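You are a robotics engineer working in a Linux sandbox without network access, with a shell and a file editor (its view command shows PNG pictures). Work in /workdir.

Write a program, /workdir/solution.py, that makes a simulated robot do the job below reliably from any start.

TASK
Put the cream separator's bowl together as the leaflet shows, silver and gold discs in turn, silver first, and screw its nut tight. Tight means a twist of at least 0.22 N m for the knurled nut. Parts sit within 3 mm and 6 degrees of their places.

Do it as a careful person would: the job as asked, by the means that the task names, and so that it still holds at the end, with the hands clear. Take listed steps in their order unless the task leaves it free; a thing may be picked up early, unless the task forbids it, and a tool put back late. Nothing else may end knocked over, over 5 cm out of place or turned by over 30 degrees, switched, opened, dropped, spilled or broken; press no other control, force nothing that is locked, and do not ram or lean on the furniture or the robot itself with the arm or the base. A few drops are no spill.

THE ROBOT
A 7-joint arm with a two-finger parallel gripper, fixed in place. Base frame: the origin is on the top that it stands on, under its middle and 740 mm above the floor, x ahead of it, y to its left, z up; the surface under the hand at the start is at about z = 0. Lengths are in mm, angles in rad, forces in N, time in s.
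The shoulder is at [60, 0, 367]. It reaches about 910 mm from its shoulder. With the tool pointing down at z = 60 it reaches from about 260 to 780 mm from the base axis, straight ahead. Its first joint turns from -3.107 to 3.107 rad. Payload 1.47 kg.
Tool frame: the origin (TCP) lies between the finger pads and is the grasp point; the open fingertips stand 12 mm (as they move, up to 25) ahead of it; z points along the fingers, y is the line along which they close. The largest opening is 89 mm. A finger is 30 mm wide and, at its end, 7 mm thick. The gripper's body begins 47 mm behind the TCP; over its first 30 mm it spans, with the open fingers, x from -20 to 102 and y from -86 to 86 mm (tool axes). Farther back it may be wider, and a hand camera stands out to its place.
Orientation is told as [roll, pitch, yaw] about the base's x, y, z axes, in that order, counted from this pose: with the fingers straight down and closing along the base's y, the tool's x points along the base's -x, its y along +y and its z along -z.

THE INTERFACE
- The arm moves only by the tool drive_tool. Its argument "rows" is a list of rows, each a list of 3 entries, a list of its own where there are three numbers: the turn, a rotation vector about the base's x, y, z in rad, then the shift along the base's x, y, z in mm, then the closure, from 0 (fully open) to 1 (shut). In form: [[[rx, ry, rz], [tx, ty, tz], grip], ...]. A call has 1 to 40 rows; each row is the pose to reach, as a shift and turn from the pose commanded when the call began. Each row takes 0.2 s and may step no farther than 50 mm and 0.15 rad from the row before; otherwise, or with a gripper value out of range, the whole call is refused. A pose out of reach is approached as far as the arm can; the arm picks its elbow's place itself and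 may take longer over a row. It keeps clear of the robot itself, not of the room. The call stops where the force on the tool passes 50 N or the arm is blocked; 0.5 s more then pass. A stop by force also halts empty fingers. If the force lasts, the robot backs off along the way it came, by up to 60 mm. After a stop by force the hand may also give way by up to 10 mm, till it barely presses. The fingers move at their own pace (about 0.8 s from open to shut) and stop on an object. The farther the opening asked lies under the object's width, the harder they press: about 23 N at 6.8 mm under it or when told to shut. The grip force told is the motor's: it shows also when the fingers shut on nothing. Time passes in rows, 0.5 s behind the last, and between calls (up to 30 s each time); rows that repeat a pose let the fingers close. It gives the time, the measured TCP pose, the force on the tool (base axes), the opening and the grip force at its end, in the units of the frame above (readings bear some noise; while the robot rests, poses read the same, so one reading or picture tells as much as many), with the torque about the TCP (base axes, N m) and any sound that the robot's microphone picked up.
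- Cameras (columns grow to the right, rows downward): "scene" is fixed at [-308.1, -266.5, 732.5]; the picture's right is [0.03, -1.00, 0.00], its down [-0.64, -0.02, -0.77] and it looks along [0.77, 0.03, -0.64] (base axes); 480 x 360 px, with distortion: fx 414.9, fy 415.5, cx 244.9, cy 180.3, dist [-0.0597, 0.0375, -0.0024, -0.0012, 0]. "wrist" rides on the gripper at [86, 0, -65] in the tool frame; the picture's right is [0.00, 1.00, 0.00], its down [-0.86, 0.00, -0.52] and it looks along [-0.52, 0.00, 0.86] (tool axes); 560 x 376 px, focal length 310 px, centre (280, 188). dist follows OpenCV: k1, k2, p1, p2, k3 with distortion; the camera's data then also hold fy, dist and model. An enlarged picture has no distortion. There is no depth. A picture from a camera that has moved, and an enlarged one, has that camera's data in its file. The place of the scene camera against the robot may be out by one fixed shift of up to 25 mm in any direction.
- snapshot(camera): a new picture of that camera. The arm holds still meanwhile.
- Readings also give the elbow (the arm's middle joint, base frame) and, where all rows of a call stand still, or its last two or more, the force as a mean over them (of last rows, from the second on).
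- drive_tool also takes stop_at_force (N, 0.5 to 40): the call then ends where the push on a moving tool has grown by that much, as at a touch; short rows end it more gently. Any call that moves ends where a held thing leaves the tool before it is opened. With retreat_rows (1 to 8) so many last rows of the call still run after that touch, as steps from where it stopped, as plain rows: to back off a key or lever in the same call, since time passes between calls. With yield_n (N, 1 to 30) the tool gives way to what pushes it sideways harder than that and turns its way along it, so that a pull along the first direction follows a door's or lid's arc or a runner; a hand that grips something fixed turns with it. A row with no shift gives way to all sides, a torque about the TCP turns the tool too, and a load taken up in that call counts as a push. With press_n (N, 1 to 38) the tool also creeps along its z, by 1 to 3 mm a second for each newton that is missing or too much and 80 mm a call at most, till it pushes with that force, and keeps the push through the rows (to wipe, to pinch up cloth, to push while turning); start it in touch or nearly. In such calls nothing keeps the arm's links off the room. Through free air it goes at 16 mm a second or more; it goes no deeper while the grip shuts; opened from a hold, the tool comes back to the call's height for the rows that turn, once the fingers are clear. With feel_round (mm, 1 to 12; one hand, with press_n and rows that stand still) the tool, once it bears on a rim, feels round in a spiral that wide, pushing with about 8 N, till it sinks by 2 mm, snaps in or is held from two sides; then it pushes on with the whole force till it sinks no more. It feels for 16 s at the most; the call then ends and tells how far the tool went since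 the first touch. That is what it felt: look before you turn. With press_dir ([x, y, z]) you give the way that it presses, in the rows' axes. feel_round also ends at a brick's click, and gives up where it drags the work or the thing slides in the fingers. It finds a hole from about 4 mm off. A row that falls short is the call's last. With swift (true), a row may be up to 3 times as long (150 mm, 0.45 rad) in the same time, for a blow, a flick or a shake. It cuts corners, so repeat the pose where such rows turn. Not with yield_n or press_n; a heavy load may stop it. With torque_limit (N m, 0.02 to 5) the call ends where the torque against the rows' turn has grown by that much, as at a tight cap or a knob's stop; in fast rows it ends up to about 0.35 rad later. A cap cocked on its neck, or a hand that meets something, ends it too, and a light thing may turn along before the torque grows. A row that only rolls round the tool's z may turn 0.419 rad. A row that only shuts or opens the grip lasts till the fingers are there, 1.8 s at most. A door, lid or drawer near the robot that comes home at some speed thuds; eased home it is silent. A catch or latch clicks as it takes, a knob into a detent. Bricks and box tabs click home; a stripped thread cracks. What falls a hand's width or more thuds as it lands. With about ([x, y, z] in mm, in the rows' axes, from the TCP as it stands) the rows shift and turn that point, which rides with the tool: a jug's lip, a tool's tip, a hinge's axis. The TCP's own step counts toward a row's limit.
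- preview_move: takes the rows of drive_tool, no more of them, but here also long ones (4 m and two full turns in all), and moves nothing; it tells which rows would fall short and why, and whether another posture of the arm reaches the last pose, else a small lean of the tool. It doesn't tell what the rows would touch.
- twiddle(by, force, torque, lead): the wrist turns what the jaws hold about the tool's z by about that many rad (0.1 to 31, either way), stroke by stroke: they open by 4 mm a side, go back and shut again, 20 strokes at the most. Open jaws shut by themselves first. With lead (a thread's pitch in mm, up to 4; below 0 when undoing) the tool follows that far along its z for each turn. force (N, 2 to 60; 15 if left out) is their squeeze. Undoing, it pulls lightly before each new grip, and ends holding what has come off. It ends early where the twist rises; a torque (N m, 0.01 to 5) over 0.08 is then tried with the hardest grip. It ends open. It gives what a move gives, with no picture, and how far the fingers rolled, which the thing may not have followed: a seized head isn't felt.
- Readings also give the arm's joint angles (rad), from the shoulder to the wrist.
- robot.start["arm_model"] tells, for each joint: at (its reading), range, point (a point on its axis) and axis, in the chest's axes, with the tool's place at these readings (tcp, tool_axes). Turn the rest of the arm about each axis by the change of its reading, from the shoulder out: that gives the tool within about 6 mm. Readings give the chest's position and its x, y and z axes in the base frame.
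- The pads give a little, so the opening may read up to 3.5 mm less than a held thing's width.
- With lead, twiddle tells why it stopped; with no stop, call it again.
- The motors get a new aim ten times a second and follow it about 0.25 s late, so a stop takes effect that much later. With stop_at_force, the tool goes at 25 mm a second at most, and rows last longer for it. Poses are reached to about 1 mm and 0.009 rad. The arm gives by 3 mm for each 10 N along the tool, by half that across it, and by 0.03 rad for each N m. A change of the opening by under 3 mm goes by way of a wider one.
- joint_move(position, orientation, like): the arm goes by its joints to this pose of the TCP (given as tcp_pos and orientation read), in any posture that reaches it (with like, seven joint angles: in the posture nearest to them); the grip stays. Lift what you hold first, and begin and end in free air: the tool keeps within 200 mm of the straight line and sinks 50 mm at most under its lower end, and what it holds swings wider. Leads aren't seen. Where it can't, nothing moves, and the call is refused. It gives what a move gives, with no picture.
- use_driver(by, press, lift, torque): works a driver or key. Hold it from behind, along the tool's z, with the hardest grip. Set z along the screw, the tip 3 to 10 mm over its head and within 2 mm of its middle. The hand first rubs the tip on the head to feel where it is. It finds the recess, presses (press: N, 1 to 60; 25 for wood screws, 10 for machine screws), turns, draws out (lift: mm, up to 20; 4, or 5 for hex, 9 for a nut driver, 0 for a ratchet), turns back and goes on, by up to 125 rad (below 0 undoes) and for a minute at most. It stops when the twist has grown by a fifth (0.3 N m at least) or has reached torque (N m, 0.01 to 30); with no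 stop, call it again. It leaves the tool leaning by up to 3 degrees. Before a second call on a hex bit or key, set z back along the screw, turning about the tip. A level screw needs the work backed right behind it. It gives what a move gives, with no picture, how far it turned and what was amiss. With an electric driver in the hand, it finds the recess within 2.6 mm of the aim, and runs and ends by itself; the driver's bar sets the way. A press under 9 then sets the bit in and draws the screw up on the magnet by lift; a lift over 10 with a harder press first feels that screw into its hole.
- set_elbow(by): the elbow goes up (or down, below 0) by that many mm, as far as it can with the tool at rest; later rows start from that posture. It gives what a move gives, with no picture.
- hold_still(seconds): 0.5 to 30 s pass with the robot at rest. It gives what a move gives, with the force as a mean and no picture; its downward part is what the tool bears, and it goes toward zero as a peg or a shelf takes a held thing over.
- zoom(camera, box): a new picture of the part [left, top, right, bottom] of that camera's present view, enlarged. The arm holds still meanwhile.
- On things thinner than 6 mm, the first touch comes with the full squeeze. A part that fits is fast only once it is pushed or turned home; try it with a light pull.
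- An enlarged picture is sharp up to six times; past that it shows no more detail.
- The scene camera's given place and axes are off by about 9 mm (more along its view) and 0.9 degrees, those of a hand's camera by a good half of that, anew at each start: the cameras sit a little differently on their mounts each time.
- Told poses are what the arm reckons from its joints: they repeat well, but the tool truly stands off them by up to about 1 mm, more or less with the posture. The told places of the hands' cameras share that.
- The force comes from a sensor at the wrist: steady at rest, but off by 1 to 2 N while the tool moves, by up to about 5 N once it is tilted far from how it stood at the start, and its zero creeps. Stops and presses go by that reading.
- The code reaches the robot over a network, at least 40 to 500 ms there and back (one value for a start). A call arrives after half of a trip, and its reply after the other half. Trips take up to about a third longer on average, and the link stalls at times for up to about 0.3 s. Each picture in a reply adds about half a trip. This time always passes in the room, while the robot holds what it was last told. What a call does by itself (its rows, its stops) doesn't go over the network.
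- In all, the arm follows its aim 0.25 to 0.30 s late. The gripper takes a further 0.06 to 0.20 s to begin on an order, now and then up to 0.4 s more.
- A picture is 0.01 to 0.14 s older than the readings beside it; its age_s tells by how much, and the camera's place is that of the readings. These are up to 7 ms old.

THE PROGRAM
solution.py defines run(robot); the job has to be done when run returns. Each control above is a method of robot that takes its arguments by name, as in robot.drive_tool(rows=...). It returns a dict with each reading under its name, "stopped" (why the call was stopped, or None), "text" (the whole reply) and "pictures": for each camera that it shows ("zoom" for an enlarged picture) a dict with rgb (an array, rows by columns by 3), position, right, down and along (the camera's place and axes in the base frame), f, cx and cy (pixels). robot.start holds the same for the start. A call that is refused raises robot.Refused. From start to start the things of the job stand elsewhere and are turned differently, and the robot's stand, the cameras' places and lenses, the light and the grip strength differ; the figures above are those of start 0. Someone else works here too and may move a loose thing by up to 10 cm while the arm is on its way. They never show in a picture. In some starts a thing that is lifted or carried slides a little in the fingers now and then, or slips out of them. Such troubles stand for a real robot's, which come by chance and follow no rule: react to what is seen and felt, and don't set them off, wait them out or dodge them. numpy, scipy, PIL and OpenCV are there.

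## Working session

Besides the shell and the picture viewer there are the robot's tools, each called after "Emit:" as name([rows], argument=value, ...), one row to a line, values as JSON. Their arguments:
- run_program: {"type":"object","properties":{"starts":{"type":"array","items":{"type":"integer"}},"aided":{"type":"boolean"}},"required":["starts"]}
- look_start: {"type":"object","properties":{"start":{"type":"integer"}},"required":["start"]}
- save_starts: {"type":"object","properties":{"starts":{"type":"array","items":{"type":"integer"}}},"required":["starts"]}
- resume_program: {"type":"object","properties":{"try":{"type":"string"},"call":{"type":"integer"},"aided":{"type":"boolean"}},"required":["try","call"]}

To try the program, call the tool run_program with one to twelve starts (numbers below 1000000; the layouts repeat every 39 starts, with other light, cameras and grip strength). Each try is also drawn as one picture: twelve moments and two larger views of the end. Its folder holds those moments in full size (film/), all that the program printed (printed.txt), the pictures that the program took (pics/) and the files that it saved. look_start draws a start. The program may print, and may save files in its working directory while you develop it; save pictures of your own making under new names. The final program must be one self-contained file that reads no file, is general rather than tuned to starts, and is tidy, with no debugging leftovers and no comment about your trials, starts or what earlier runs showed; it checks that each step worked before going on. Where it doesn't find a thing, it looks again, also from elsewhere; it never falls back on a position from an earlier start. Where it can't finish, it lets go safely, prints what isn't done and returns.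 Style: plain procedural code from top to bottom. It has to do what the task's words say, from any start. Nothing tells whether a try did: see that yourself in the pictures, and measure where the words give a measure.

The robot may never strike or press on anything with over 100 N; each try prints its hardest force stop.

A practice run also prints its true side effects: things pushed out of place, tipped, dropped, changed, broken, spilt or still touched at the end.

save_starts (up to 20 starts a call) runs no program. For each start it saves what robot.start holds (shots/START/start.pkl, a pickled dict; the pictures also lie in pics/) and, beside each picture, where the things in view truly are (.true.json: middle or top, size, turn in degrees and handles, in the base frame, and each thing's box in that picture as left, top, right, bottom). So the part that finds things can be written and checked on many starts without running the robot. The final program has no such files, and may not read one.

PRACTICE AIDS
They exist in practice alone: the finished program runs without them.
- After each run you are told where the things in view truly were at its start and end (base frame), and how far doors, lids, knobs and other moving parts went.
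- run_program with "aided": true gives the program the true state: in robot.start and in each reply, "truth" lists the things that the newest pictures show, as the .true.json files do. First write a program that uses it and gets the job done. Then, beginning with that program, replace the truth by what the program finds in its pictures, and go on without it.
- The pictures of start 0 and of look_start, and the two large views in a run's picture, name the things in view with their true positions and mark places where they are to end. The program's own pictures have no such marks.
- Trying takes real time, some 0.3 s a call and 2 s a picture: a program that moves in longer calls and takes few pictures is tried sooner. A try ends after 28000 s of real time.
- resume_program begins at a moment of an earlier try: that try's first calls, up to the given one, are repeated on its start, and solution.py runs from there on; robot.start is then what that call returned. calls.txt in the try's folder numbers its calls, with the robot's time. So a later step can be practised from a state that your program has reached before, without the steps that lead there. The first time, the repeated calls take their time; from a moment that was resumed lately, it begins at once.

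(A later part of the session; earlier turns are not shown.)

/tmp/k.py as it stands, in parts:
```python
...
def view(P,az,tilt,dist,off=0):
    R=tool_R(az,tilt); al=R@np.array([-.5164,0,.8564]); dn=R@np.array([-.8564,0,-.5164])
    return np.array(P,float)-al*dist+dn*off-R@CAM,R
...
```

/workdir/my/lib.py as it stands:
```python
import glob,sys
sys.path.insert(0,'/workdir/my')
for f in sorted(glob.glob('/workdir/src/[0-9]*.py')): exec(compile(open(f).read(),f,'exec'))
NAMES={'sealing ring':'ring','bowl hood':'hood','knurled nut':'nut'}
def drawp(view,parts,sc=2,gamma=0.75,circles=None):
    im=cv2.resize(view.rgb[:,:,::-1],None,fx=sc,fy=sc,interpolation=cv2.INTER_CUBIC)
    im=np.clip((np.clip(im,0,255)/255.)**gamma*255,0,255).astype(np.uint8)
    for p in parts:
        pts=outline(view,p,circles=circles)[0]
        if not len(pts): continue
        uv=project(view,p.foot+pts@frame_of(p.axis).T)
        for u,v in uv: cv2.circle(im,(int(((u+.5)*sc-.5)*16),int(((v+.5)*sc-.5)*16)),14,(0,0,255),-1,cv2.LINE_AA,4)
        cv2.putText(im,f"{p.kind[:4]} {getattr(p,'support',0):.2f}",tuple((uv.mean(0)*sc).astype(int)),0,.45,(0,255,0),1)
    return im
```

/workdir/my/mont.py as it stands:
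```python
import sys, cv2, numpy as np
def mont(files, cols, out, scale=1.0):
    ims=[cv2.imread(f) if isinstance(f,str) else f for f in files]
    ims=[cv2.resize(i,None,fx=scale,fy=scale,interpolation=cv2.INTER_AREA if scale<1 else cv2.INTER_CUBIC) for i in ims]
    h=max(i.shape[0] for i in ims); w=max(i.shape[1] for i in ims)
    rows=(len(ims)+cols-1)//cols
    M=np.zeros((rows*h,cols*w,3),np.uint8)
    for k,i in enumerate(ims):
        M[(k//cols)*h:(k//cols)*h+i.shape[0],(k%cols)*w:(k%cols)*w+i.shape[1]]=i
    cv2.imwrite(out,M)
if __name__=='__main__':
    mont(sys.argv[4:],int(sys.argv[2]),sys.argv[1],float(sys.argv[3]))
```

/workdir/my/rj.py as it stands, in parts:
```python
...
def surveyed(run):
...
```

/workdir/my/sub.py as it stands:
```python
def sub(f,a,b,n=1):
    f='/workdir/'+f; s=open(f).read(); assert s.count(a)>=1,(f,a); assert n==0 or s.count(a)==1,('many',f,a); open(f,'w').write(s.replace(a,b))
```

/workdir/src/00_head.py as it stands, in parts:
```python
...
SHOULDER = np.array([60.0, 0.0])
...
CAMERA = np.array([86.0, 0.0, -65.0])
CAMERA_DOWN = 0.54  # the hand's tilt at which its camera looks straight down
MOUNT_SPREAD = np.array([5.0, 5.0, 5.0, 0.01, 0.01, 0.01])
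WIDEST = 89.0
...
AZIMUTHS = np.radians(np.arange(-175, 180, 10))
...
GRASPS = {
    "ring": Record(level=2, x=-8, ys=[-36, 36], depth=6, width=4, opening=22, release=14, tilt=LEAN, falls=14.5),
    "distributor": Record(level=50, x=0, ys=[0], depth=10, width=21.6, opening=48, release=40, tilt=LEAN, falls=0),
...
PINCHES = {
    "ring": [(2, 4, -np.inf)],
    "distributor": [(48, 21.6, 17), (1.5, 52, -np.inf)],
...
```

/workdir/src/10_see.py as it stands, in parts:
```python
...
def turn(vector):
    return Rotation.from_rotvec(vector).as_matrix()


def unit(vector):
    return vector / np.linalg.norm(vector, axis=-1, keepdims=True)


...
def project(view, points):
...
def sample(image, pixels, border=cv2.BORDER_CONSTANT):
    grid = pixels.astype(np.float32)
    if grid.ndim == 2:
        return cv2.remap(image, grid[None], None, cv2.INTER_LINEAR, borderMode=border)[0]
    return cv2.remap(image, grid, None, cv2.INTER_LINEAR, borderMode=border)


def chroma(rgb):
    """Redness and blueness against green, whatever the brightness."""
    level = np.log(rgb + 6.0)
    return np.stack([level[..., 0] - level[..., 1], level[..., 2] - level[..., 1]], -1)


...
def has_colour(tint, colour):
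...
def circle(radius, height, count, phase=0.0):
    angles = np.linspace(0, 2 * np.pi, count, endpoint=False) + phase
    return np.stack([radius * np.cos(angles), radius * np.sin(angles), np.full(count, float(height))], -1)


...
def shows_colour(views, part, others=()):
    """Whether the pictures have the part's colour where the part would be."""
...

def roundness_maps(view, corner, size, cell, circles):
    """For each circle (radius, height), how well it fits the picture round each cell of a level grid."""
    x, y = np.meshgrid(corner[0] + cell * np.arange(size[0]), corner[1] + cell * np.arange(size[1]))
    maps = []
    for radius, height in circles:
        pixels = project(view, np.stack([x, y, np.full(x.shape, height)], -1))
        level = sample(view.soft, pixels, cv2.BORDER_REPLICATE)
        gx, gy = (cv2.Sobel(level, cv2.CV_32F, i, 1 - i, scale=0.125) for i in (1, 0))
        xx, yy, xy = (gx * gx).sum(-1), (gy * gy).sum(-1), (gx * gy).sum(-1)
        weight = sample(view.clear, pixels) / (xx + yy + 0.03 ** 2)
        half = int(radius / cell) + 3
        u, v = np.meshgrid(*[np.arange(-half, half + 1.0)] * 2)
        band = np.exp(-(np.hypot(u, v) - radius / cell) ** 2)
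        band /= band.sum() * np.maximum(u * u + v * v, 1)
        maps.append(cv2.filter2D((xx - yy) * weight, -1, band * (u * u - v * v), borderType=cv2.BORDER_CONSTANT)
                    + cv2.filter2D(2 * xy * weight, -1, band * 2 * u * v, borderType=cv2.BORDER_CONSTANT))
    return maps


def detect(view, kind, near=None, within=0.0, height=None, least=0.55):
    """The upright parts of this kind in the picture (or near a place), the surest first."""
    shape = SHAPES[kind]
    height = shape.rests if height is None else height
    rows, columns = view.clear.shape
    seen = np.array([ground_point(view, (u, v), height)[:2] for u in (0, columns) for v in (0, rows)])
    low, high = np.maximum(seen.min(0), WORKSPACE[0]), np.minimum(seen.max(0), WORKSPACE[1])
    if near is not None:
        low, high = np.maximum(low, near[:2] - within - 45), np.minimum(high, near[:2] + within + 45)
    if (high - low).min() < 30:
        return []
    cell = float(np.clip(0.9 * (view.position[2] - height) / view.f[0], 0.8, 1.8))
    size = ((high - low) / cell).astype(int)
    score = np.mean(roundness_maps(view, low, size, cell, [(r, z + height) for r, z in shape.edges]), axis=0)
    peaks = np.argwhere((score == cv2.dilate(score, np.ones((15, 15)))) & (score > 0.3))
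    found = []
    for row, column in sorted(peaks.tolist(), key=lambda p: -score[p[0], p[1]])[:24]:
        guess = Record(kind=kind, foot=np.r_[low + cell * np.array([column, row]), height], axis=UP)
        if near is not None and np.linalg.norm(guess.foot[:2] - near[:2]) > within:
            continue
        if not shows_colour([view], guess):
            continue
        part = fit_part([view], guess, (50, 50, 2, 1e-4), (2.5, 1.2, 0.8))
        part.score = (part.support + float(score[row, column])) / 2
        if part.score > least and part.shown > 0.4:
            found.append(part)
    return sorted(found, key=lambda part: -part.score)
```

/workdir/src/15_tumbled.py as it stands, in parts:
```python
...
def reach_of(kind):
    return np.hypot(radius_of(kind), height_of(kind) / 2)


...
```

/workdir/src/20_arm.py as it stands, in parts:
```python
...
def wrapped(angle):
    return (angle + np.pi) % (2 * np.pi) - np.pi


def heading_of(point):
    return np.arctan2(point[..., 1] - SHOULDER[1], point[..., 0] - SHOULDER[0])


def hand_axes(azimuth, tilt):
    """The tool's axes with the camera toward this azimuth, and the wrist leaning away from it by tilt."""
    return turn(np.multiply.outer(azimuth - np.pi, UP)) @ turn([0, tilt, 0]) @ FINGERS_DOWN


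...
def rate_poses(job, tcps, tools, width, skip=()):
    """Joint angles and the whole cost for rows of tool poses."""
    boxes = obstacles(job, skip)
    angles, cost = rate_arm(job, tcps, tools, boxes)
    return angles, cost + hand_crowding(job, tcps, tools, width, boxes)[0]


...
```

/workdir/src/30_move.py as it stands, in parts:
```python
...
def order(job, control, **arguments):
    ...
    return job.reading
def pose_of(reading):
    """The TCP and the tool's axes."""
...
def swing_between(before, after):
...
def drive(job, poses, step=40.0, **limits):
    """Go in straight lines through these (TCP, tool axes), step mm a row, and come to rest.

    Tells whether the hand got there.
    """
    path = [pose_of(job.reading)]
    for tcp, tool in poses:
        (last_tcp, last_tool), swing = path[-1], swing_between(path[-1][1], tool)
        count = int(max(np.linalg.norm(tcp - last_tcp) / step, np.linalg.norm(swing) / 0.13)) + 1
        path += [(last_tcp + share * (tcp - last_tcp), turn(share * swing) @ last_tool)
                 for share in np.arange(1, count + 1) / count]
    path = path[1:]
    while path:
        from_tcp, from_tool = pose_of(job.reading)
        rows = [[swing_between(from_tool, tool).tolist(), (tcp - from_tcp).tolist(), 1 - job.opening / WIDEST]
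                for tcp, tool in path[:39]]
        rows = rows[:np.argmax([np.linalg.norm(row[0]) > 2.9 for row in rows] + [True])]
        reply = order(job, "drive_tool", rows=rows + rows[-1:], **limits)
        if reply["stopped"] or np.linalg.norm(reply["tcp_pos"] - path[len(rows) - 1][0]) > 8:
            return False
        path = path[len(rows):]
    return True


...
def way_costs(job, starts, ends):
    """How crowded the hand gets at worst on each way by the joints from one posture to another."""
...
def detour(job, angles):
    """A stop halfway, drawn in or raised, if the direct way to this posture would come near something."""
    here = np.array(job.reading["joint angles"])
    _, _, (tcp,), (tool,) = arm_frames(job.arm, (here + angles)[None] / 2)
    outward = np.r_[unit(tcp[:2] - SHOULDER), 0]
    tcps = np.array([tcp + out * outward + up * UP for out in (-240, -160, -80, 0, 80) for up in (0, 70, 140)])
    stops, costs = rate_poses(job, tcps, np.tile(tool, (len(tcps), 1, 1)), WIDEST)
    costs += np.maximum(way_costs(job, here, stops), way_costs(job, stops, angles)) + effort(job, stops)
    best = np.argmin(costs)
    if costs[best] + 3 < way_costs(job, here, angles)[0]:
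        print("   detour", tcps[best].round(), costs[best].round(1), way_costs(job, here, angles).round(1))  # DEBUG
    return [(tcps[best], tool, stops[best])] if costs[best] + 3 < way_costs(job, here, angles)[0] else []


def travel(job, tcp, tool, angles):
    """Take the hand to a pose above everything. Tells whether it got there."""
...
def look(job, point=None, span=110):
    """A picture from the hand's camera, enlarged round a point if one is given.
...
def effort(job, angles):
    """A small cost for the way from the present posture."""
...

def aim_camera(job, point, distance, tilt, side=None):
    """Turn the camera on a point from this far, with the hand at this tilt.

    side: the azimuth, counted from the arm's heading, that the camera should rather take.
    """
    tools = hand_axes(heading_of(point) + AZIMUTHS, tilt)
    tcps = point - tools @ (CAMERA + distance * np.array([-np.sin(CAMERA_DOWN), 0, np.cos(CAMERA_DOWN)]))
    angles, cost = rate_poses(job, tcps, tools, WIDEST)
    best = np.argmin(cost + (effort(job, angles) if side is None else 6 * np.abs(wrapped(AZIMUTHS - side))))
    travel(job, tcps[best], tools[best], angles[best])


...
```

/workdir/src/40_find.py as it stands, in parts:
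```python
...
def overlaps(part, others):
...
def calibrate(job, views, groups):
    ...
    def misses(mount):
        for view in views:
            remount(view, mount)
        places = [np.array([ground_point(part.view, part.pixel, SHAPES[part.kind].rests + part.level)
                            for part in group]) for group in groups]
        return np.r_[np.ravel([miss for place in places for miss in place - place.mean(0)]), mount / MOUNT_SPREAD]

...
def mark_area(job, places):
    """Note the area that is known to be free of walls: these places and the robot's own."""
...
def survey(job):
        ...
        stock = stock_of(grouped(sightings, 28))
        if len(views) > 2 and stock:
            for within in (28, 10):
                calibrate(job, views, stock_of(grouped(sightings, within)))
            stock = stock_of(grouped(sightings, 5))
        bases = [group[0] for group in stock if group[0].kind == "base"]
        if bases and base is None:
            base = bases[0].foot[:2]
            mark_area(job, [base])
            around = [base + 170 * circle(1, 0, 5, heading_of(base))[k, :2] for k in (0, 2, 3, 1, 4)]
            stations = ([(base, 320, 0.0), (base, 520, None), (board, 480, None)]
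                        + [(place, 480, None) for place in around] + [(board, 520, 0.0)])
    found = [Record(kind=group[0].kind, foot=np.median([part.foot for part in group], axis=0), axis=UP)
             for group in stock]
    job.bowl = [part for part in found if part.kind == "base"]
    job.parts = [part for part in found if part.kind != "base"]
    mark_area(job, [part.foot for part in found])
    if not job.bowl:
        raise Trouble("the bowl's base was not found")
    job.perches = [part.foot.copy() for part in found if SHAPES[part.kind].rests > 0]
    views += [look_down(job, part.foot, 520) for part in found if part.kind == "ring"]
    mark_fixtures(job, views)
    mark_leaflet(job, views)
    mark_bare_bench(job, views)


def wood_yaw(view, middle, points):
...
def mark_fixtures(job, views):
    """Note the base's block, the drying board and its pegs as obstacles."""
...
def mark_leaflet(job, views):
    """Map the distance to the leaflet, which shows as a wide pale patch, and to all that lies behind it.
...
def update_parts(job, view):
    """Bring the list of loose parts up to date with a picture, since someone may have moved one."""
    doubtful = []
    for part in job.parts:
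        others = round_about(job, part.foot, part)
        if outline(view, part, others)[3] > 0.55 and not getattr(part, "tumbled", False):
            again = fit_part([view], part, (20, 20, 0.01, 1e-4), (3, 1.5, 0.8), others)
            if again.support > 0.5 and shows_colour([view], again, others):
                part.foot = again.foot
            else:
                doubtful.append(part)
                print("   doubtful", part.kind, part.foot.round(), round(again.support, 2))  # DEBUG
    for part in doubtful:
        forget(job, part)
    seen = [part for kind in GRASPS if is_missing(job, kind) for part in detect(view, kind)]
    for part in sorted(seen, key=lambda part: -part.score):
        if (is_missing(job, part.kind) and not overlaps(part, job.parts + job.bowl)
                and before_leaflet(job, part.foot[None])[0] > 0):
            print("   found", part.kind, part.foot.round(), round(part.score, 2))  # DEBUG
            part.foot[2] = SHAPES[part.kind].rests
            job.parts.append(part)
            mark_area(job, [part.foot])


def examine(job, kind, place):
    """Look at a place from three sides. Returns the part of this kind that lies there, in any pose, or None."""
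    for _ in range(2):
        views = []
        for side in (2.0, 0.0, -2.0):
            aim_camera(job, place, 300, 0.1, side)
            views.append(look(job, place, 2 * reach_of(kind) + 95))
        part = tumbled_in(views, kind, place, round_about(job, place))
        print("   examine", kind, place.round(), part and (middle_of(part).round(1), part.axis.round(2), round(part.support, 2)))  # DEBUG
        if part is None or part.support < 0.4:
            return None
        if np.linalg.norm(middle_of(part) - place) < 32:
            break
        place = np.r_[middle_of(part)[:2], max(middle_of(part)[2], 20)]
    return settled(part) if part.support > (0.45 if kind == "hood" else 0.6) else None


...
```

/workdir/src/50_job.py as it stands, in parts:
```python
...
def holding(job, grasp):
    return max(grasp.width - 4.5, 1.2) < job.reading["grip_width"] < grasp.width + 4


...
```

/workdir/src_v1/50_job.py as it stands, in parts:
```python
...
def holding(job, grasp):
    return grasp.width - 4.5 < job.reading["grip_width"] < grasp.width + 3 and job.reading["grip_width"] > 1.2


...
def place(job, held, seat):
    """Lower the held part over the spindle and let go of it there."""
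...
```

View /workdir/my/m1.png

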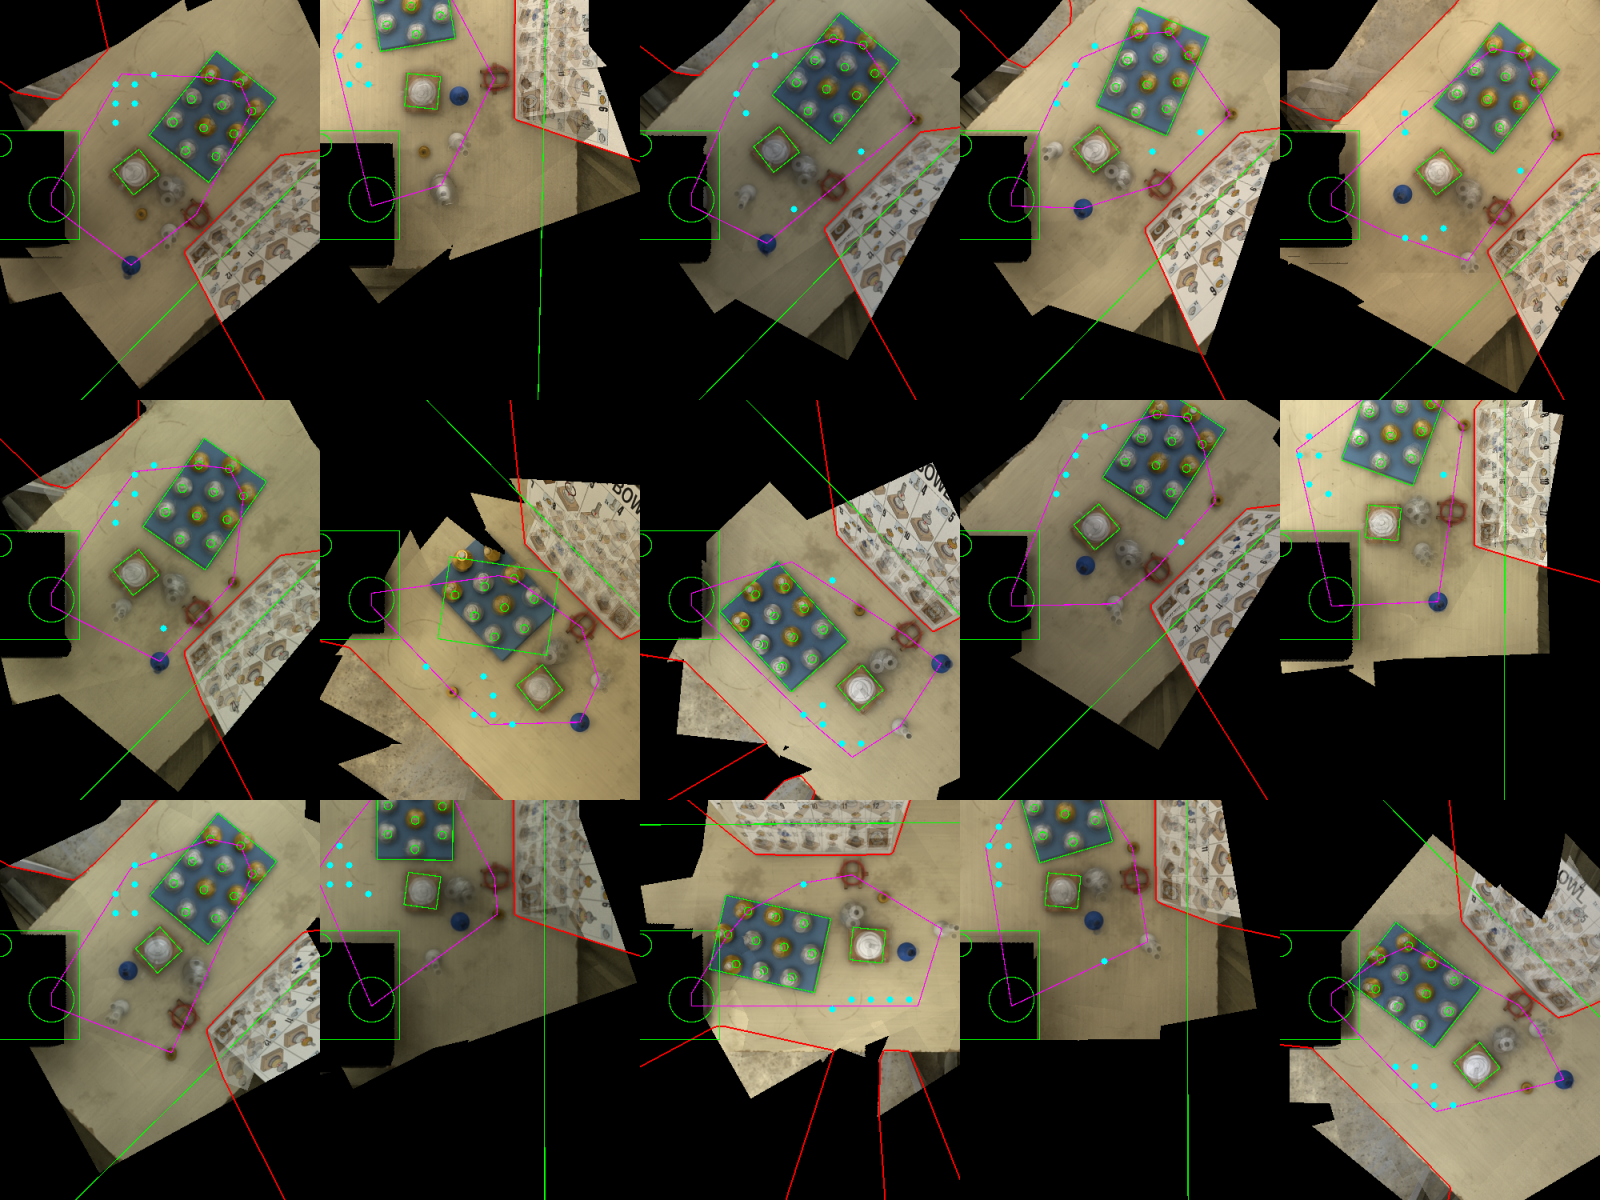

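```bash
cd /workdir/my && cat > t8.py <<'E'
from rj import *
import sys,collections
best=collections.defaultdict(list); rej=[]
so=lib.stock_of
last={}
def stock_of(groups):
    k=so(groups); last['k']=k; last['g']=groups; return k
lib.stock_of=stock_of
for run in sys.argv[1:]:
    try: log,job,views=surveyed(run)
    except Exception as e: print(run,repr(e)); continue
    for g in last['k']: best[g[0].kind].append(round(g[0].score,2))
    for g in last['g']:
        if not any(g is h for h in last['k']) and not overlaps(g[0],[h[0] for h in last['k']]): rej.append((run[-7:],g[0].kind,round(g[0].score,2),len(g)))
for k,v in best.items(): print(k,sorted(v)[:6])
print(rej)
E
python3 t8.py 014_start10 014_start15 014_start24 014_start34 014_start36 014_start4 014_start6 014_start8 015_start11 015_start12 015_start13 015_start14 015_start16 015_start17 013_start1 013_start9; cd ../runs; grep -h -A2 "pick ring" 01[345]*/out.txt | grep short | cut -c1-60; grep -h "nut on" 01[345]*/out.txt | cut -c1-90
```

```text
silver disc [0.76, 0.79, 0.82, 0.82, 0.83, 0.84]
nut [0.79, 0.88, 0.88, 0.89, 0.91, 0.91]
gold disc [0.72, 0.73, 0.73, 0.73, 0.74, 0.75]
hood [0.68, 0.69, 0.73, 0.73, 0.74, 0.74]
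ring [0.73, 0.79, 0.79, 0.8, 0.8, 0.8]
base [0.78, 0.78, 0.8, 0.81, 0.83, 0.83]
necked disc [0.74, 0.76, 0.76, 0.77, 0.85, 0.86]
distributor [0.56, 0.58, 0.61, 0.62, 0.64, 0.68]
[('_start6', 'distributor', 0.58, 2), ('_start6', 'distributor', 0.56, 2), ('_start6', 'distributor', 0.54, 2), ('_start8', 'distributor', 0.57, 2), ('_start8', 'distributor', 0.53, 2), ('start17', 'distributor', 0.55, 3), ('start17', 'distributor', 0.51, 2), ('_start9', 'distributor', 0.56, 3), ('_start9', 'distributor', 0.57, 2)]
[26]    short 0.8 width 6.3 F [-0.2, 0.4, 0.0]
[24]    short -0.3 width 6.9 F [0.4, -0.1, 0.2]
[18]    short -0.0 width 6.7 F [-0.1, 0.1, -0.1]
[26]    short 0.4 width 6.4 F [-0.1, -0.1, 0.0]
[20]    short -1.1 width 6.8 F [0.0, 0.3, 0.2]
[20]    short 0.2 width 6.3 F [0.4, -0.1, -0.1]
[28]    short 0.2 width 6.8 F [-0.1, -0.2, -0.1]
[22]    short 0.2 width 6.3 F [-0.5, -0.1, -0.1]
[29]    short 0.1 width 6.5 F [-0.1, -3.0, -0.1]
[20]    short -0.1 width 6.4 F [-0.4, 0.9, 0.3]
[21]    short 5.4 width 5.5 F [-0.1, 0.0, -0.8]
[40]    short 6.0 width 5.5 F [0.0, 0.3, -0.4]
[18]    short 0.6 width 6.7 F [-0.4, -0.1, 0.1]
[26]    short 0.4 width 6.8 F [0.8, -0.5, -0.1]
[55]    short 3.2 width 6.0 F [0.3, -0.4, -0.4]
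[22]    short 0.4 width 6.5 F [-0.8, -0.2, 2.1]
[58]    short 0.9 width 8.1 F [-0.1, 0.2, -0.1]
[75]    short 0.8 width 8.4 F [-0.3, 0.1, 0.5]
[92]    short 0.7 width 8.4 F [-0.1, -0.1, 0.1]
[109]    short 0.8 width 8.4 F [-0.5, -0.2, 0.4]
[126]    short 0.7 width 8.4 F [-2.2, -1.6, 4.1]
[143]    short 0.8 width 8.4 F [-0.2, 0.0, -0.3]
[159]    short 6.2 width 19.5 F [-0.1, -0.3, 0.3]
[175]    short 6.3 width 20.1 F [-0.6, 0.0, 0.5]
[191]    short 4.6 width 20.1 F [0.0, -0.3, 0.3]
[207]    short 6.3 width 19.5 F [-0.4, -0.4, 0.8]
[223]    short 6.4 width 20.1 F [-0.7, -0.1, 0.7]
[26]    short -0.6 width 6.7 F [-0.7, 0.3, 0.9]
[55]    short 0.7 width 6.4 F [-0.4, -1.0, 0.8]
[21]    short -0.1 width 7.2 F [-0.5, 0.6, 0.5]
[40]    short 1.2 width 6.4 F [-0.2, 0.7, 0.6]
[302]    nut on [219.2, 338.4, 153.6] [-0.2, 0.0, 0.8] 32.4 stopped in row 5: the force on
[296]    nut on [513.9, -204.5, 152.9] [0.2, 0.2, -0.2] 32.4 stopped in row 6: the force o
[292]    nut on [325.9, 84.0, 153.0] [-0.3, 0.3, 0.3] 33.9 stopped in row 4: the force on 
[339]    nut on [218.0, 335.5, 153.3] [-0.7, 0.5, 0.5] 33.7 stopped in row 4: the force on
[315]    nut on [324.3, 156.5, 152.8] [-0.5, -0.1, 0.1] 32.4 stopped in row 4: the force o
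[315]    nut on [325.4, 153.5, 152.9] [-0.2, -0.9, 0.3] 32.4 stopped in row 4: the force o
[343]    nut on [395.1, 84.6, 153.4] [-0.5, -0.3, 0.8] 33.6 stopped in row 6: the force on
[294]    nut on [324.8, 84.8, 153.0] [-0.6, -0.1, 0.4] 32.3 stopped in row 4: the force on
[331]    nut on [586.8, -274.4, 153.3] [4.1, -1.3, -3.2] 32.5 stopped in row 4: the force 
[292]    nut on [587.0, -275.6, 152.7] [1.3, 0.3, 0.5] 32.3 stopped in row 6: the force on
[295]    nut on [586.5, -275.8, 152.3] [-1.6, 4.8, 11.0] 32.3 
[303]    nut on [586.0, -275.1, 152.6] [0.8, -0.2, 0.2] 32.3 stopped in row 6: the force o
[416]    nut on [219.7, 339.0, 153.8] [0.2, 0.7, 0.5] 32.4 stopped in row 4: the force on 
[779]    nut on [223.1, 238.5, 153.9] [-0.3, -0.4, -0.6] 32.4 stopped in row 4: the force 
[723]    nut on [219.5, 338.8, 145.9] [-0.9, 0.6, 2.5] 33.9 
[727]    nut on [219.8, 339.1, 144.6] [1.4, 3.0, 4.5] 33.9 
[751]    nut on [219.4, 339.9, 145.6] [-0.3, 0.6, 0.7] 33.9 stopped in row 3: the force on
[755]    nut on [220.3, 339.7, 145.2] [-0.7, 1.0, 6.1] 33.9 
[763]    nut on [219.6, 340.3, 145.4] [0.4, -2.4, 3.6] 33.9 
[767]    nut on [220.6, 340.0, 144.8] [-1.4, 0.9, 5.7] 33.9 
[775]    nut on [220.4, 340.2, 151.9] [0.9, 1.0, -0.2] 33.9 stopped in row 8: the force on
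[779]    nut on [221.4, 339.2, 144.6] [-1.1, -1.6, 5.8] 33.9 
[787]    nut on [222.3, 339.4, 150.1] [-0.2, 3.6, -1.5] 33.9 stopped in row 7: the force o
[791]    nut on [221.5, 339.4, 143.3] [-0.9, -0.9, 5.9] 33.9 
[822]    nut on [219.5, 340.1, 145.4] [0.8, 0.7, 0.9] 33.9 stopped in row 9: the force on 
[826]    nut on [220.7, 339.8, 144.9] [-0.6, 1.8, 2.8] 33.9 
[834]    nut on [221.3, 340.6, 145.8] [2.4, -0.1, 1.8] 33.9 
[838]    nut on [222.0, 339.2, 145.3] [-0.5, -1.4, 4.6] 33.9 
[871]    nut on [219.8, 340.3, 146.1] [2.1, -0.4, 2.7] 32.5 
[875]    nut on [220.7, 339.8, 145.5] [-1.6, -1.1, 5.9] 32.5 
[883]    nut on [221.3, 340.3, 146.2] [2.5, 0.6, 2.5] 32.5 
[904]    nut on [220.0, 340.5, 145.8] [-0.2, 0.4, 0.9] 33.9 stopped in row 3: the force on
[908]    nut on [221.5, 340.0, 144.7] [-1.5, -0.3, 5.9] 33.9 
[916]    nut on [220.3, 341.1, 144.9] [-0.1, 0.5, 1.2] 33.9 
[920]    nut on [221.8, 340.4, 144.7] [-1.0, 0.2, 3.8] 33.6 
[928]    nut on [220.8, 341.5, 151.6] [1.8, 0.6, -0.3] 33.6 stopped in row 7: the force on
[932]    nut on [222.2, 340.0, 144.8] [2.1, -1.5, 3.4] 33.9 
[965]    nut on [219.2, 340.1, 151.8] [2.1, 1.6, 0.1] 32.5 stopped in row 7: the force on 
[969]    nut on [220.4, 340.1, 145.1] [-0.8, -0.5, 5.7] 32.5 
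[977]    nut on [221.3, 340.5, 146.0] [2.3, 0.4, 2.0] 32.5 
[981]    nut on [221.3, 339.3, 146.0] [-0.3, -2.1, 4.9] 32.5 
[989]    nut on [221.7, 339.2, 146.0] [-0.8, 1.4, 0.9] 32.5 stopped in row 9: the force on
[993]    nut on [220.6, 338.9, 145.1] [-0.9, -1.4, 5.8] 32.5 
[1024]    nut on [219.6, 339.6, 145.1] [2.0, 1.6, 3.3] 33.1 
[1048]    nut on [219.9, 340.3, 145.3] [0.7, 0.2, 1.0] 33.9 stopped in row 3: the force on
[1052]    nut on [221.0, 340.1, 145.3] [-1.5, -1.4, 7.2] 33.9 
[1060]    nut on [220.2, 339.9, 145.2] [2.5, 0.8, 2.6] 33.9 
[1084]    nut on [220.0, 339.6, 146.6] [0.0, 0.2, 1.0] 33.9 stopped in row 3: the force on
[1088]    nut on [220.3, 339.7, 146.0] [-1.8, -0.2, 7.3] 33.9 
[1096]    nut on [219.9, 339.5, 146.4] [1.2, 1.6, 0.9] 33.9 stopped in row 9: the force on
[1100]    nut on [219.8, 340.4, 145.7] [0.2, -1.7, 6.8] 33.9 
[1108]    nut on [219.0, 339.1, 153.7] [1.0, 1.3, 0.0] 33.9 stopped in row 4: the force on
[1112]    nut on [220.8, 340.4, 145.7] [1.5, -0.3, 6.4] 33.9 
[1120]    nut on [220.6, 340.3, 145.8] [2.1, 2.2, 2.5] 33.9 
[1142]    nut on [219.5, 339.9, 145.9] [-0.4, 0.2, 1.3] 33.6 stopped in row 3: the force o
[1146]    nut on [221.2, 340.1, 145.2] [0.7, 0.3, 5.4] 32.5 
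[1154]    nut on [219.9, 341.2, 151.8] [0.0, 0.9, 0.0] 32.5 stopped in row 7: the force on
[1158]    nut on [220.3, 339.6, 144.7] [3.1, 1.8, 7.2] 32.5 
[1182]    nut on [219.3, 338.6, 146.3] [0.4, 0.5, 1.1] 32.8 stopped in row 3: the force on
[1186]    nut on [219.4, 339.1, 146.0] [-3.5, 0.5, 6.1] 32.5 
[1194]    nut on [219.0, 338.2, 146.2] [0.5, 1.8, 1.0] 32.5 stopped in row 9: the force on
[1198]    nut on [218.6, 339.0, 145.8] [0.1, 1.4, 3.6] 32.5 
[1206]    nut on [219.0, 337.7, 154.1] [0.3, 2.2, 0.8] 32.5 stopped in row 4: the force on
[1210]    nut on [218.9, 339.9, 145.9] [2.1, 3.1, 6.0] 32.5 
[409]    nut on [608.4, 170.3, 152.9] [1.3, 0.4, -0.6] 32.4 stopped in row 6: the force on
```

```bash
cd /workdir/my && cat > t8.py <<'E'
from rj import *
import sys,collections,json
so=lib.stock_of
last={}
def stock_of(groups):
    k=so(groups); last['k']=k; last['g']=groups; return k
lib.stock_of=stock_of
def around(p):
    pts=p.foot+np.vstack([circle(r,0,32) for r in (38,46)]); px=project(p.view,pts); ok=sample(p.view.clear,px)>.99
    return has_colour(chroma(sample(p.view.rgb,px))-p.view.tint,'grey')[ok].mean()
for run in sys.argv[1:]:
    try: log,job,views=surveyed(run)
    except Exception as e: print(run,repr(e)); continue
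    out=[]
    for g in last['g']:
        kept=any(g is h for h in last['k'])
        if g[0].kind=='distributor' and (kept or not overlaps(g[0],[h[0] for h in last['k']])):
            out.append(f"{'K' if kept else 'x'} {g[0].foot[:2].round()} s{g[0].score:.2f} n{len(g)} b{np.linalg.norm(np.ptp([p.view.position for p in g],axis=0)):.0f} grey {np.round([around(p) for p in g],1)}")
    print(run,*out,sep=' | ')
E
python3 t8.py 014_start10 014_start15 014_start24 014_start34 014_start36 014_start4 014_start6 014_start8 015_start11 015_start12 015_start13 015_start14 015_start16 015_start17 013_start1 013_start9
```

```text
014_start10 | K [ 428. -101.] s0.68 n2 b215 grey [0.  0.1]
014_start15 | K [327. 184.] s0.71 n4 b340 grey [0.  0.1 0.  0. ]
014_start24 | K [237.  21.] s0.64 n4 b278 grey [0.1 0.  0.1 0.2]
014_start34 | K [195. 155.] s0.73 n4 b281 grey [0.  0.1 0.1 0. ]
014_start36 | K [ 486. -191.] s0.71 n2 b161 grey [0.  0.1]
014_start4 | K [285. -23.] s0.77 n3 b301 grey [0.  0.  0.1]
014_start6 | K [ 771. -254.] s0.85 n8 b481 grey [0.  0.  0.  0.  0.1 0.  0.1 0.1] | x [818. -79.] s0.58 n2 b82 grey [0.5 0.3] | x [725.  12.] s0.56 n2 b90 grey [0.5 0.5] | x [817. -87.] s0.54 n2 b90 grey [0.3 0.4]
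014_start8 | K [ 712. -396.] s0.77 n3 b139 grey [0.  0.1 0.2] | x [703.  39.] s0.57 n2 b139 grey [0.5 0.5] | x [793. -60.] s0.53 n2 b136 grey [0.4 0.4]
015_start11 | K [526. 481.] s0.58 n2 b172 grey [0.5 0.5]
015_start12 | K [383. -13.] s0.72 n3 b243 grey [0.  0.1 0.1]
015_start13 | K [344. 151.] s0.78 n6 b482 grey [0.  0.1 0.  0.  0.1 0.1]
015_start14 | K [277. -26.] s0.62 n4 b296 grey [0.  0.1 0.2 0.1]
015_start16 | K [254. 130.] s0.56 n2 b172 grey [0. 0.]
015_start17 | K [842. 221.] s0.75 n3 b115 grey [0.  0.1 0.1] | x [503. 473.] s0.55 n3 b115 grey [0.6 0.6 0.5] | x [524. 507.] s0.51 n2 b114 grey [0.8 0.9]
013_start1 | K [485. 181.] s0.61 n2 b174 grey [0.1 0.1]
013_start9 | K [703. -92.] s0.73 n7 b440 grey [0.1 0.1 0.  0.  0.  0.  0.1] | x [743. -12.] s0.56 n3 b163 grey [0.4 0.4 0.4] | x [651.  86.] s0.57 n2 b70 grey [0.5 0.5]
```

```bash
cd /workdir/my && python3 - <<'E'
from sub import sub
# F
sub('src/10_see.py','''def roundness_maps(''','''def is_print(view, part):
    """Whether a seeming distributor has paper round it; the leaflet's pale prints can pass for one."""
    pixels = project(view, part.foot + np.vstack([circle(radius, 0, 32) for radius in (38, 46)]))
    pale = has_colour(chroma(sample(view.rgb, pixels)) - view.tint, "grey")
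    shown = sample(view.clear, pixels) > 0.99
    return part.kind == "distributor" and (pale & shown).sum() > 0.28 * shown.sum()


def roundness_maps(''')
sub('src/10_see.py','''        if not shows_colour([view], guess):
            continue
''','''        if not shows_colour([view], guess) or is_print(view, guess):
            continue
''')
# B
sub('src/00_head.py','depth=6, width=4, opening=22','depth=6, width=6, opening=22')
sub('src/00_head.py','"ring": [(2, 4, -np.inf)]','"ring": [(2, 6, -np.inf)]')
sub('src/50_job.py','max(grasp.width - 4.5, 1.2) <','grasp.width - 4.5 <')
# survey: board from the discs seen; leaflet known before the look at the ring
sub('src/40_find.py','''            mark_area(job, [base])
''','''            board = np.mean([board] + [part.foot[:2] for part in sightings if part.kind == "gold disc"], axis=0)
            mark_area(job, [base])
''')
sub('src/40_find.py','''    views += [look_down(job, part.foot, 520) for part in found if part.kind == "ring"]
    mark_fixtures(job, views)
    mark_leaflet(job, views)
''','''    mark_fixtures(job, views)
    mark_leaflet(job, views)
    views += [look_down(job, part.foot, 520) for part in found if part.kind == "ring"]
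    mark_leaflet(job, views)
''')
# G
sub('src/40_find.py','if again.support > 0.5 and shows_colour([view], again, others):','if again.support > (0.5 if shows_colour([view], again, others) else 0.7):')
# I
sub('src/40_find.py','(0.45 if kind == "hood" else 0.6)','(0.5 if kind == "hood" else 0.63)')
# E
sub('src/30_move.py','''    path = [pose_of(job.reading)]
    for tcp, tool in poses:
        (last_tcp, last_tool), swing = path[-1], swing_between(path[-1][1], tool)
        count = int(max(np.linalg.norm(tcp - last_tcp) / step, np.linalg.norm(swing) / 0.13)) + 1
        path += [(last_tcp + share * (tcp - last_tcp), turn(share * swing) @ last_tool)
                 for share in np.arange(1, count + 1) / count]
    path = path[1:]
    while path:
        from_tcp, from_tool = pose_of(job.reading)
        rows = [[swing_between(from_tool, tool).tolist(), (tcp - from_tcp).tolist(), 1 - job.opening / WIDEST]
                for tcp, tool in path[:39]]
        rows = rows[:np.argmax([np.linalg.norm(row[0]) > 2.9 for row in rows] + [True])]
        reply = order(job, "drive_tool", rows=rows + rows[-1:], **limits)
        if reply["stopped"] or np.linalg.norm(reply["tcp_pos"] - path[len(rows) - 1][0]) > 8:
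            return False
        path = path[len(rows):]
    return True
''','''    while poses:
        from_tcp, from_tool = pose_of(job.reading)
        path = [(from_tcp, from_tool)]
        for tcp, tool in poses:
            (last_tcp, last_tool), swing = path[-1], swing_between(path[-1][1], tool)
            count = int(max(np.linalg.norm(tcp - last_tcp) / step, np.linalg.norm(swing) / 0.13)) + 1
            path += [(last_tcp + share * (tcp - last_tcp), turn(share * swing) @ last_tool)
                     for share in np.arange(1, count + 1) / count]
        rows = [[swing_between(from_tool, tool).tolist(), (tcp - from_tcp).tolist(), 1 - job.opening / WIDEST]
                for tcp, tool in path[1:40]]
        rows = rows[:np.argmax([np.linalg.norm(row[0]) > 2.9 for row in rows] + [True])]
        reply = order(job, "drive_tool", rows=rows + rows[-1:], **limits)
        (tcp, tool), (aim_tcp, aim_tool) = pose_of(reply), path[len(rows)]
        if reply["stopped"] or np.linalg.norm(aim_tcp - tcp) > 8 or np.linalg.norm(swing_between(tool, aim_tool)) > 0.1:
            return False
        poses = path[len(rows) + 1:]
    return True
''')
sub('src/30_move.py','''    if costs[best] + 3 < way_costs(job, here, angles)[0]:
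        print("   detour", tcps[best].round(), costs[best].round(1), way_costs(job, here, angles).round(1))  # DEBUG
''','''    if costs[best] + 3 < way_costs(job, here, angles)[0]: print("   detour", tcps[best].round(), costs[best].round(1), way_costs(job, here, angles).round(1))  # DEBUG
''')
s=open('/workdir/src/30_move.py').read()
s=s[:s.index('def aim_camera')]+'''def aim_camera(job, point, distance, tools, preference):
    """Turn the camera on a point from this far, with the best of these tool axes; preference is a cost for each."""
    tcps = point - tools @ (CAMERA + distance * SIGHT_LINE)
    angles, cost = rate_poses(job, tcps, tools, WIDEST)
    best = np.argmin(cost + preference + effort(job, angles))
    travel(job, tcps[best], tools[best], angles[best])


def look_down(job, place, height, side=None):
    """A picture from straight above a place, or from as near to it as the arm can go.

    side: the azimuth, counted from the arm's heading, that the camera should rather take.
    """
    outward = place[:2] - SHOULDER
    point = np.r_[SHOULDER + unit(outward) * np.clip(np.linalg.norm(outward), 240, 680), 0]
    preference = 0 if side is None else 6 * np.abs(wrapped(AZIMUTHS - side))
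    aim_camera(job, point, height, hand_axes(heading_of(point) + AZIMUTHS, CAMERA_DOWN), preference)
    return look(job)


def look_aslant(job, point, side, span):
    """An enlarged picture of span mm round a point, from this side of the arm's heading as far as the arm can."""
    tools = np.vstack([hand_axes(heading_of(point) + AZIMUTHS, tilt) for tilt in (0.1, 0.5, 0.95)])
    wanted = unit(circle(0.47, 1, 1, heading_of(point) + side))
    aim_camera(job, point, 300, tools, 20 * np.linalg.norm(tools @ SIGHT_LINE + wanted, axis=1))
    return look(job, point, span)
'''
open('/workdir/src/30_move.py','w').write(s)
sub('src/00_head.py','''MOUNT_SPREAD''','''SIGHT_LINE = np.array([-np.sin(CAMERA_DOWN), 0, np.cos(CAMERA_DOWN)])
MOUNT_SPREAD''')
sub('src/40_find.py','''        views = []
        for side in (2.0, 0.0, -2.0):
            aim_camera(job, place, 300, 0.1, side)
            views.append(look(job, place, 2 * reach_of(kind) + 95))
''','''        views = [look_aslant(job, place, side, 2 * reach_of(kind) + 95) for side in (2.0, 0.0, -2.0)]
''')
E
grep -n "opening=width + 16" ../src/50_job.py; grep -h -B1 -A3 "pick .* disc.* 1.2," ../runs/015*/out.txt | cut -c1-130 | head -60
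```

```text
21:                                     opening=width + 16, tilt=tilt, cost=cost))
[252]    examine gold disc [268. 401.  20.] (array([267.6, 400.8,   7.5]), array([-0., -0.,  1.]), 0.94)
[255] pick gold disc at [267.6 400.8   0. ] cost 16.8 depth 0.2 grasp (1, 0, 1.2, 0.0) z [ 0.  0. -1.]
[258]    close [0.1 0.6 0. ] 0.89 shown 0.91
[260]    short 0.2 width 41.6 F [-1.4, -2.5, 24.8]
[270]    examine gold disc [268. 401.  24.] (array([267. , 405.8,   7.6]), array([-0.,  0.,  1.]), 0.91)
[273] pick gold disc at [267.  405.8   0. ] cost 17.1 depth 0.2 grasp (1, 0, 1.2, 0.0) z [ 0.  0. -1.]
[276]    close [0.5 0.3 0. ] 0.90 shown 0.91
[278]    short 0.2 width 57.9 F [0.4, 0.1, 3.6]
[283]    held moved [ 1.5 -0.2 -1.4] tilt [-0.007 -0.007  0.   ] 0.85
--
[182]    examine silver disc [247. 340.  20.] (array([249.4, 338.4,  10. ]), array([0., 0., 1.]), 0.98)
[185] pick silver disc at [249.3 338.4   0. ] cost 20.2 depth 0.2 grasp (1, 0, 1.2, 0.0) z [ 0.  0. -1.]
[188]    close [-0.1 -0.2  0. ] 0.97 shown 0.94
[190]    short -0.0 width 58.0 F [0.2, 0.7, 4.6]
[195]    held moved [ 1.2  0.7 -0.2] tilt [ 0.005 -0.004  0.   ] 0.94
--
[310]    examine silver disc [-35. 452.  24.] (array([-15.6, 465.8,  10. ]), array([-0.  ,  0.01,  1.  ]), 0.95)
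[313] pick silver disc at [-15.6 465.7   0. ] cost 16.5 depth 0.2 grasp (1, 0, 1.2, 0.0) z [ 0.  0. -1.]
[316]    close [-0.  -0.2  0. ] 0.97 shown 0.94
[318]    short 0.7 width 54.9 F [2.1, -0.6, 11.1]
[327]    examine silver disc [-16. 466.  24.] (array([-14.7, 469.7,   9.8]), array([0., 0., 1.]), 0.95)
[330] pick silver disc at [-14.7 469.6   0. ] cost 16.8 depth 0.2 grasp (1, 0, 1.2, 0.0) z [ 0.  0. -1.]
[333]    close [-0.9 -0.   0. ] 0.95 shown 0.94
[335]    short -0.0 width 55.2 F [0.1, -2.3, 11.4]
[344]    examine silver disc [-15. 470.  24.] (array([-14.4, 473.4,   9.8]), array([-0.  ,  0.01,  1.  ]), 0.94)
[347] pick silver disc at [-14.3 473.4   0. ] cost 16.7 depth 0.2 grasp (1, 0, 1.2, 0.0) z [ 0.  0. -1.]
[350]    close [ 0.  -0.1  0. ] 0.92 shown 0.94
[352]    short -0.0 width 55.2 F [-0.9, -3.0, 10.5]
[361]    examine silver disc [-14. 473.  24.] (array([-14.7, 476. ,  10.1]), array([0., 0., 1.]), 0.96)
[364] pick silver disc at [-14.7 476.    0. ] cost 17.0 depth 0.2 grasp (1, 0, 1.2, 0.0) z [ 0.  0. -1.]
[367]    close [-0.8  0.   0. ] 0.94 shown 0.94
[369]    short -0.5 width 44.9 F [2.1, -4.3, 22.4]
[378]    examine silver disc [-15. 476.  24.] (array([-20.7, 488.9,  10. ]), array([-0.,  0.,  1.]), 0.95)
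[381] pick silver disc at [-20.7 488.9   0. ] cost 17.2 depth 0.2 grasp (1, 0, 1.2, 0.0) z [ 0.  0. -1.]
[384]    close [-1. -0.  0.] 0.96 shown 0.93
[386]    short 0.1 width 58.0 F [0.5, 0.7, 3.5]
[391]    held moved [-0.3  0.6 -0.4] tilt [ 0.011 -0.008  0.   ] 0.92
--
[529]    examine silver disc [-37. 455.  24.] (array([-21.6, 469.8,  10. ]), array([-0.,  0.,  1.]), 0.92)
[532] pick silver disc at [-21.6 469.8   0. ] cost 16.5 depth 0.2 grasp (1, 0, 1.2, 0.0) z [ 0.  0. -1.]
[535]    close [-0.3 -0.2  0. ] 0.96 shown 0.94
[537]    short 0.4 width 41.2 F [1.3, -4.8, 25.5]
[546]    examine silver disc [-22. 470.  24.] (array([-24.1, 473.4,  10.1]), array([0., 0., 1.]), 0.88)
[549] pick silver disc at [-24.1 473.3   0. ] cost 16.7 depth 0.2 grasp (1, 0, 1.2, 0.0) z [ 0.  0. -1.]
[552]    close [-0.8 -0.   0. ] 0.93 shown 0.94
[554]    short -0.4 width 58.0 F [1.6, -1.0, 4.5]
[559]    held moved [-0.3  0.5 -0.5] tilt [ 0.01  -0.005  0.   ] 0.94
--
[260]    examine silver disc [-12. 430.  24.] (array([-27.4, 447.1,   9.1]), array([ 0., -0.,  1.]), 0.92)
[263] pick silver disc at [-27.4 447.1   0. ] cost 16.7 depth 0.2 grasp (1, 0, 1.2, 0.0) z [ 0.  0. -1.]
[266]    close [ 0.  -0.4  0. ] 0.82 shown 0.93
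[268]    short -0.3 width 59.7 F [-0.1, 1.1, 2.6]
[269] LEFT silver disc [-27. 447.   7.] 48.7 stopped in row 2: the force on the tool changed by as much as was asked; the commande
[278]    examine silver disc [-27. 447.  24.] (array([-27.5, 445.9,   9.7]), array([0., 0., 1.]), 0.91)
[281] pick silver disc at [-27.5 445.9   0. ] cost 16.8 depth 0.2 grasp (1, 0, 1.2, 0.0) z [ 0.  0. -1.]
[284]    close [0. 0. 0.] 0.00 shown 0.93
[293]    examine silver disc [-28. 446.  24.] None
[301]    examine silver disc [-72. 375.  23.] (array([-70. , 367. ,   9.3]), array([0.01, 0.  , 1.  ]), 0.91)
[304] pick silver disc at [-70.1 367.    0. ] cost 28.3 depth 0.2 grasp (1, 0, 1.2, 0.0) z [ 0.  0. -1.]
[307]    close [-0.1  0.4  0. ] 0.59 shown 0.92
```

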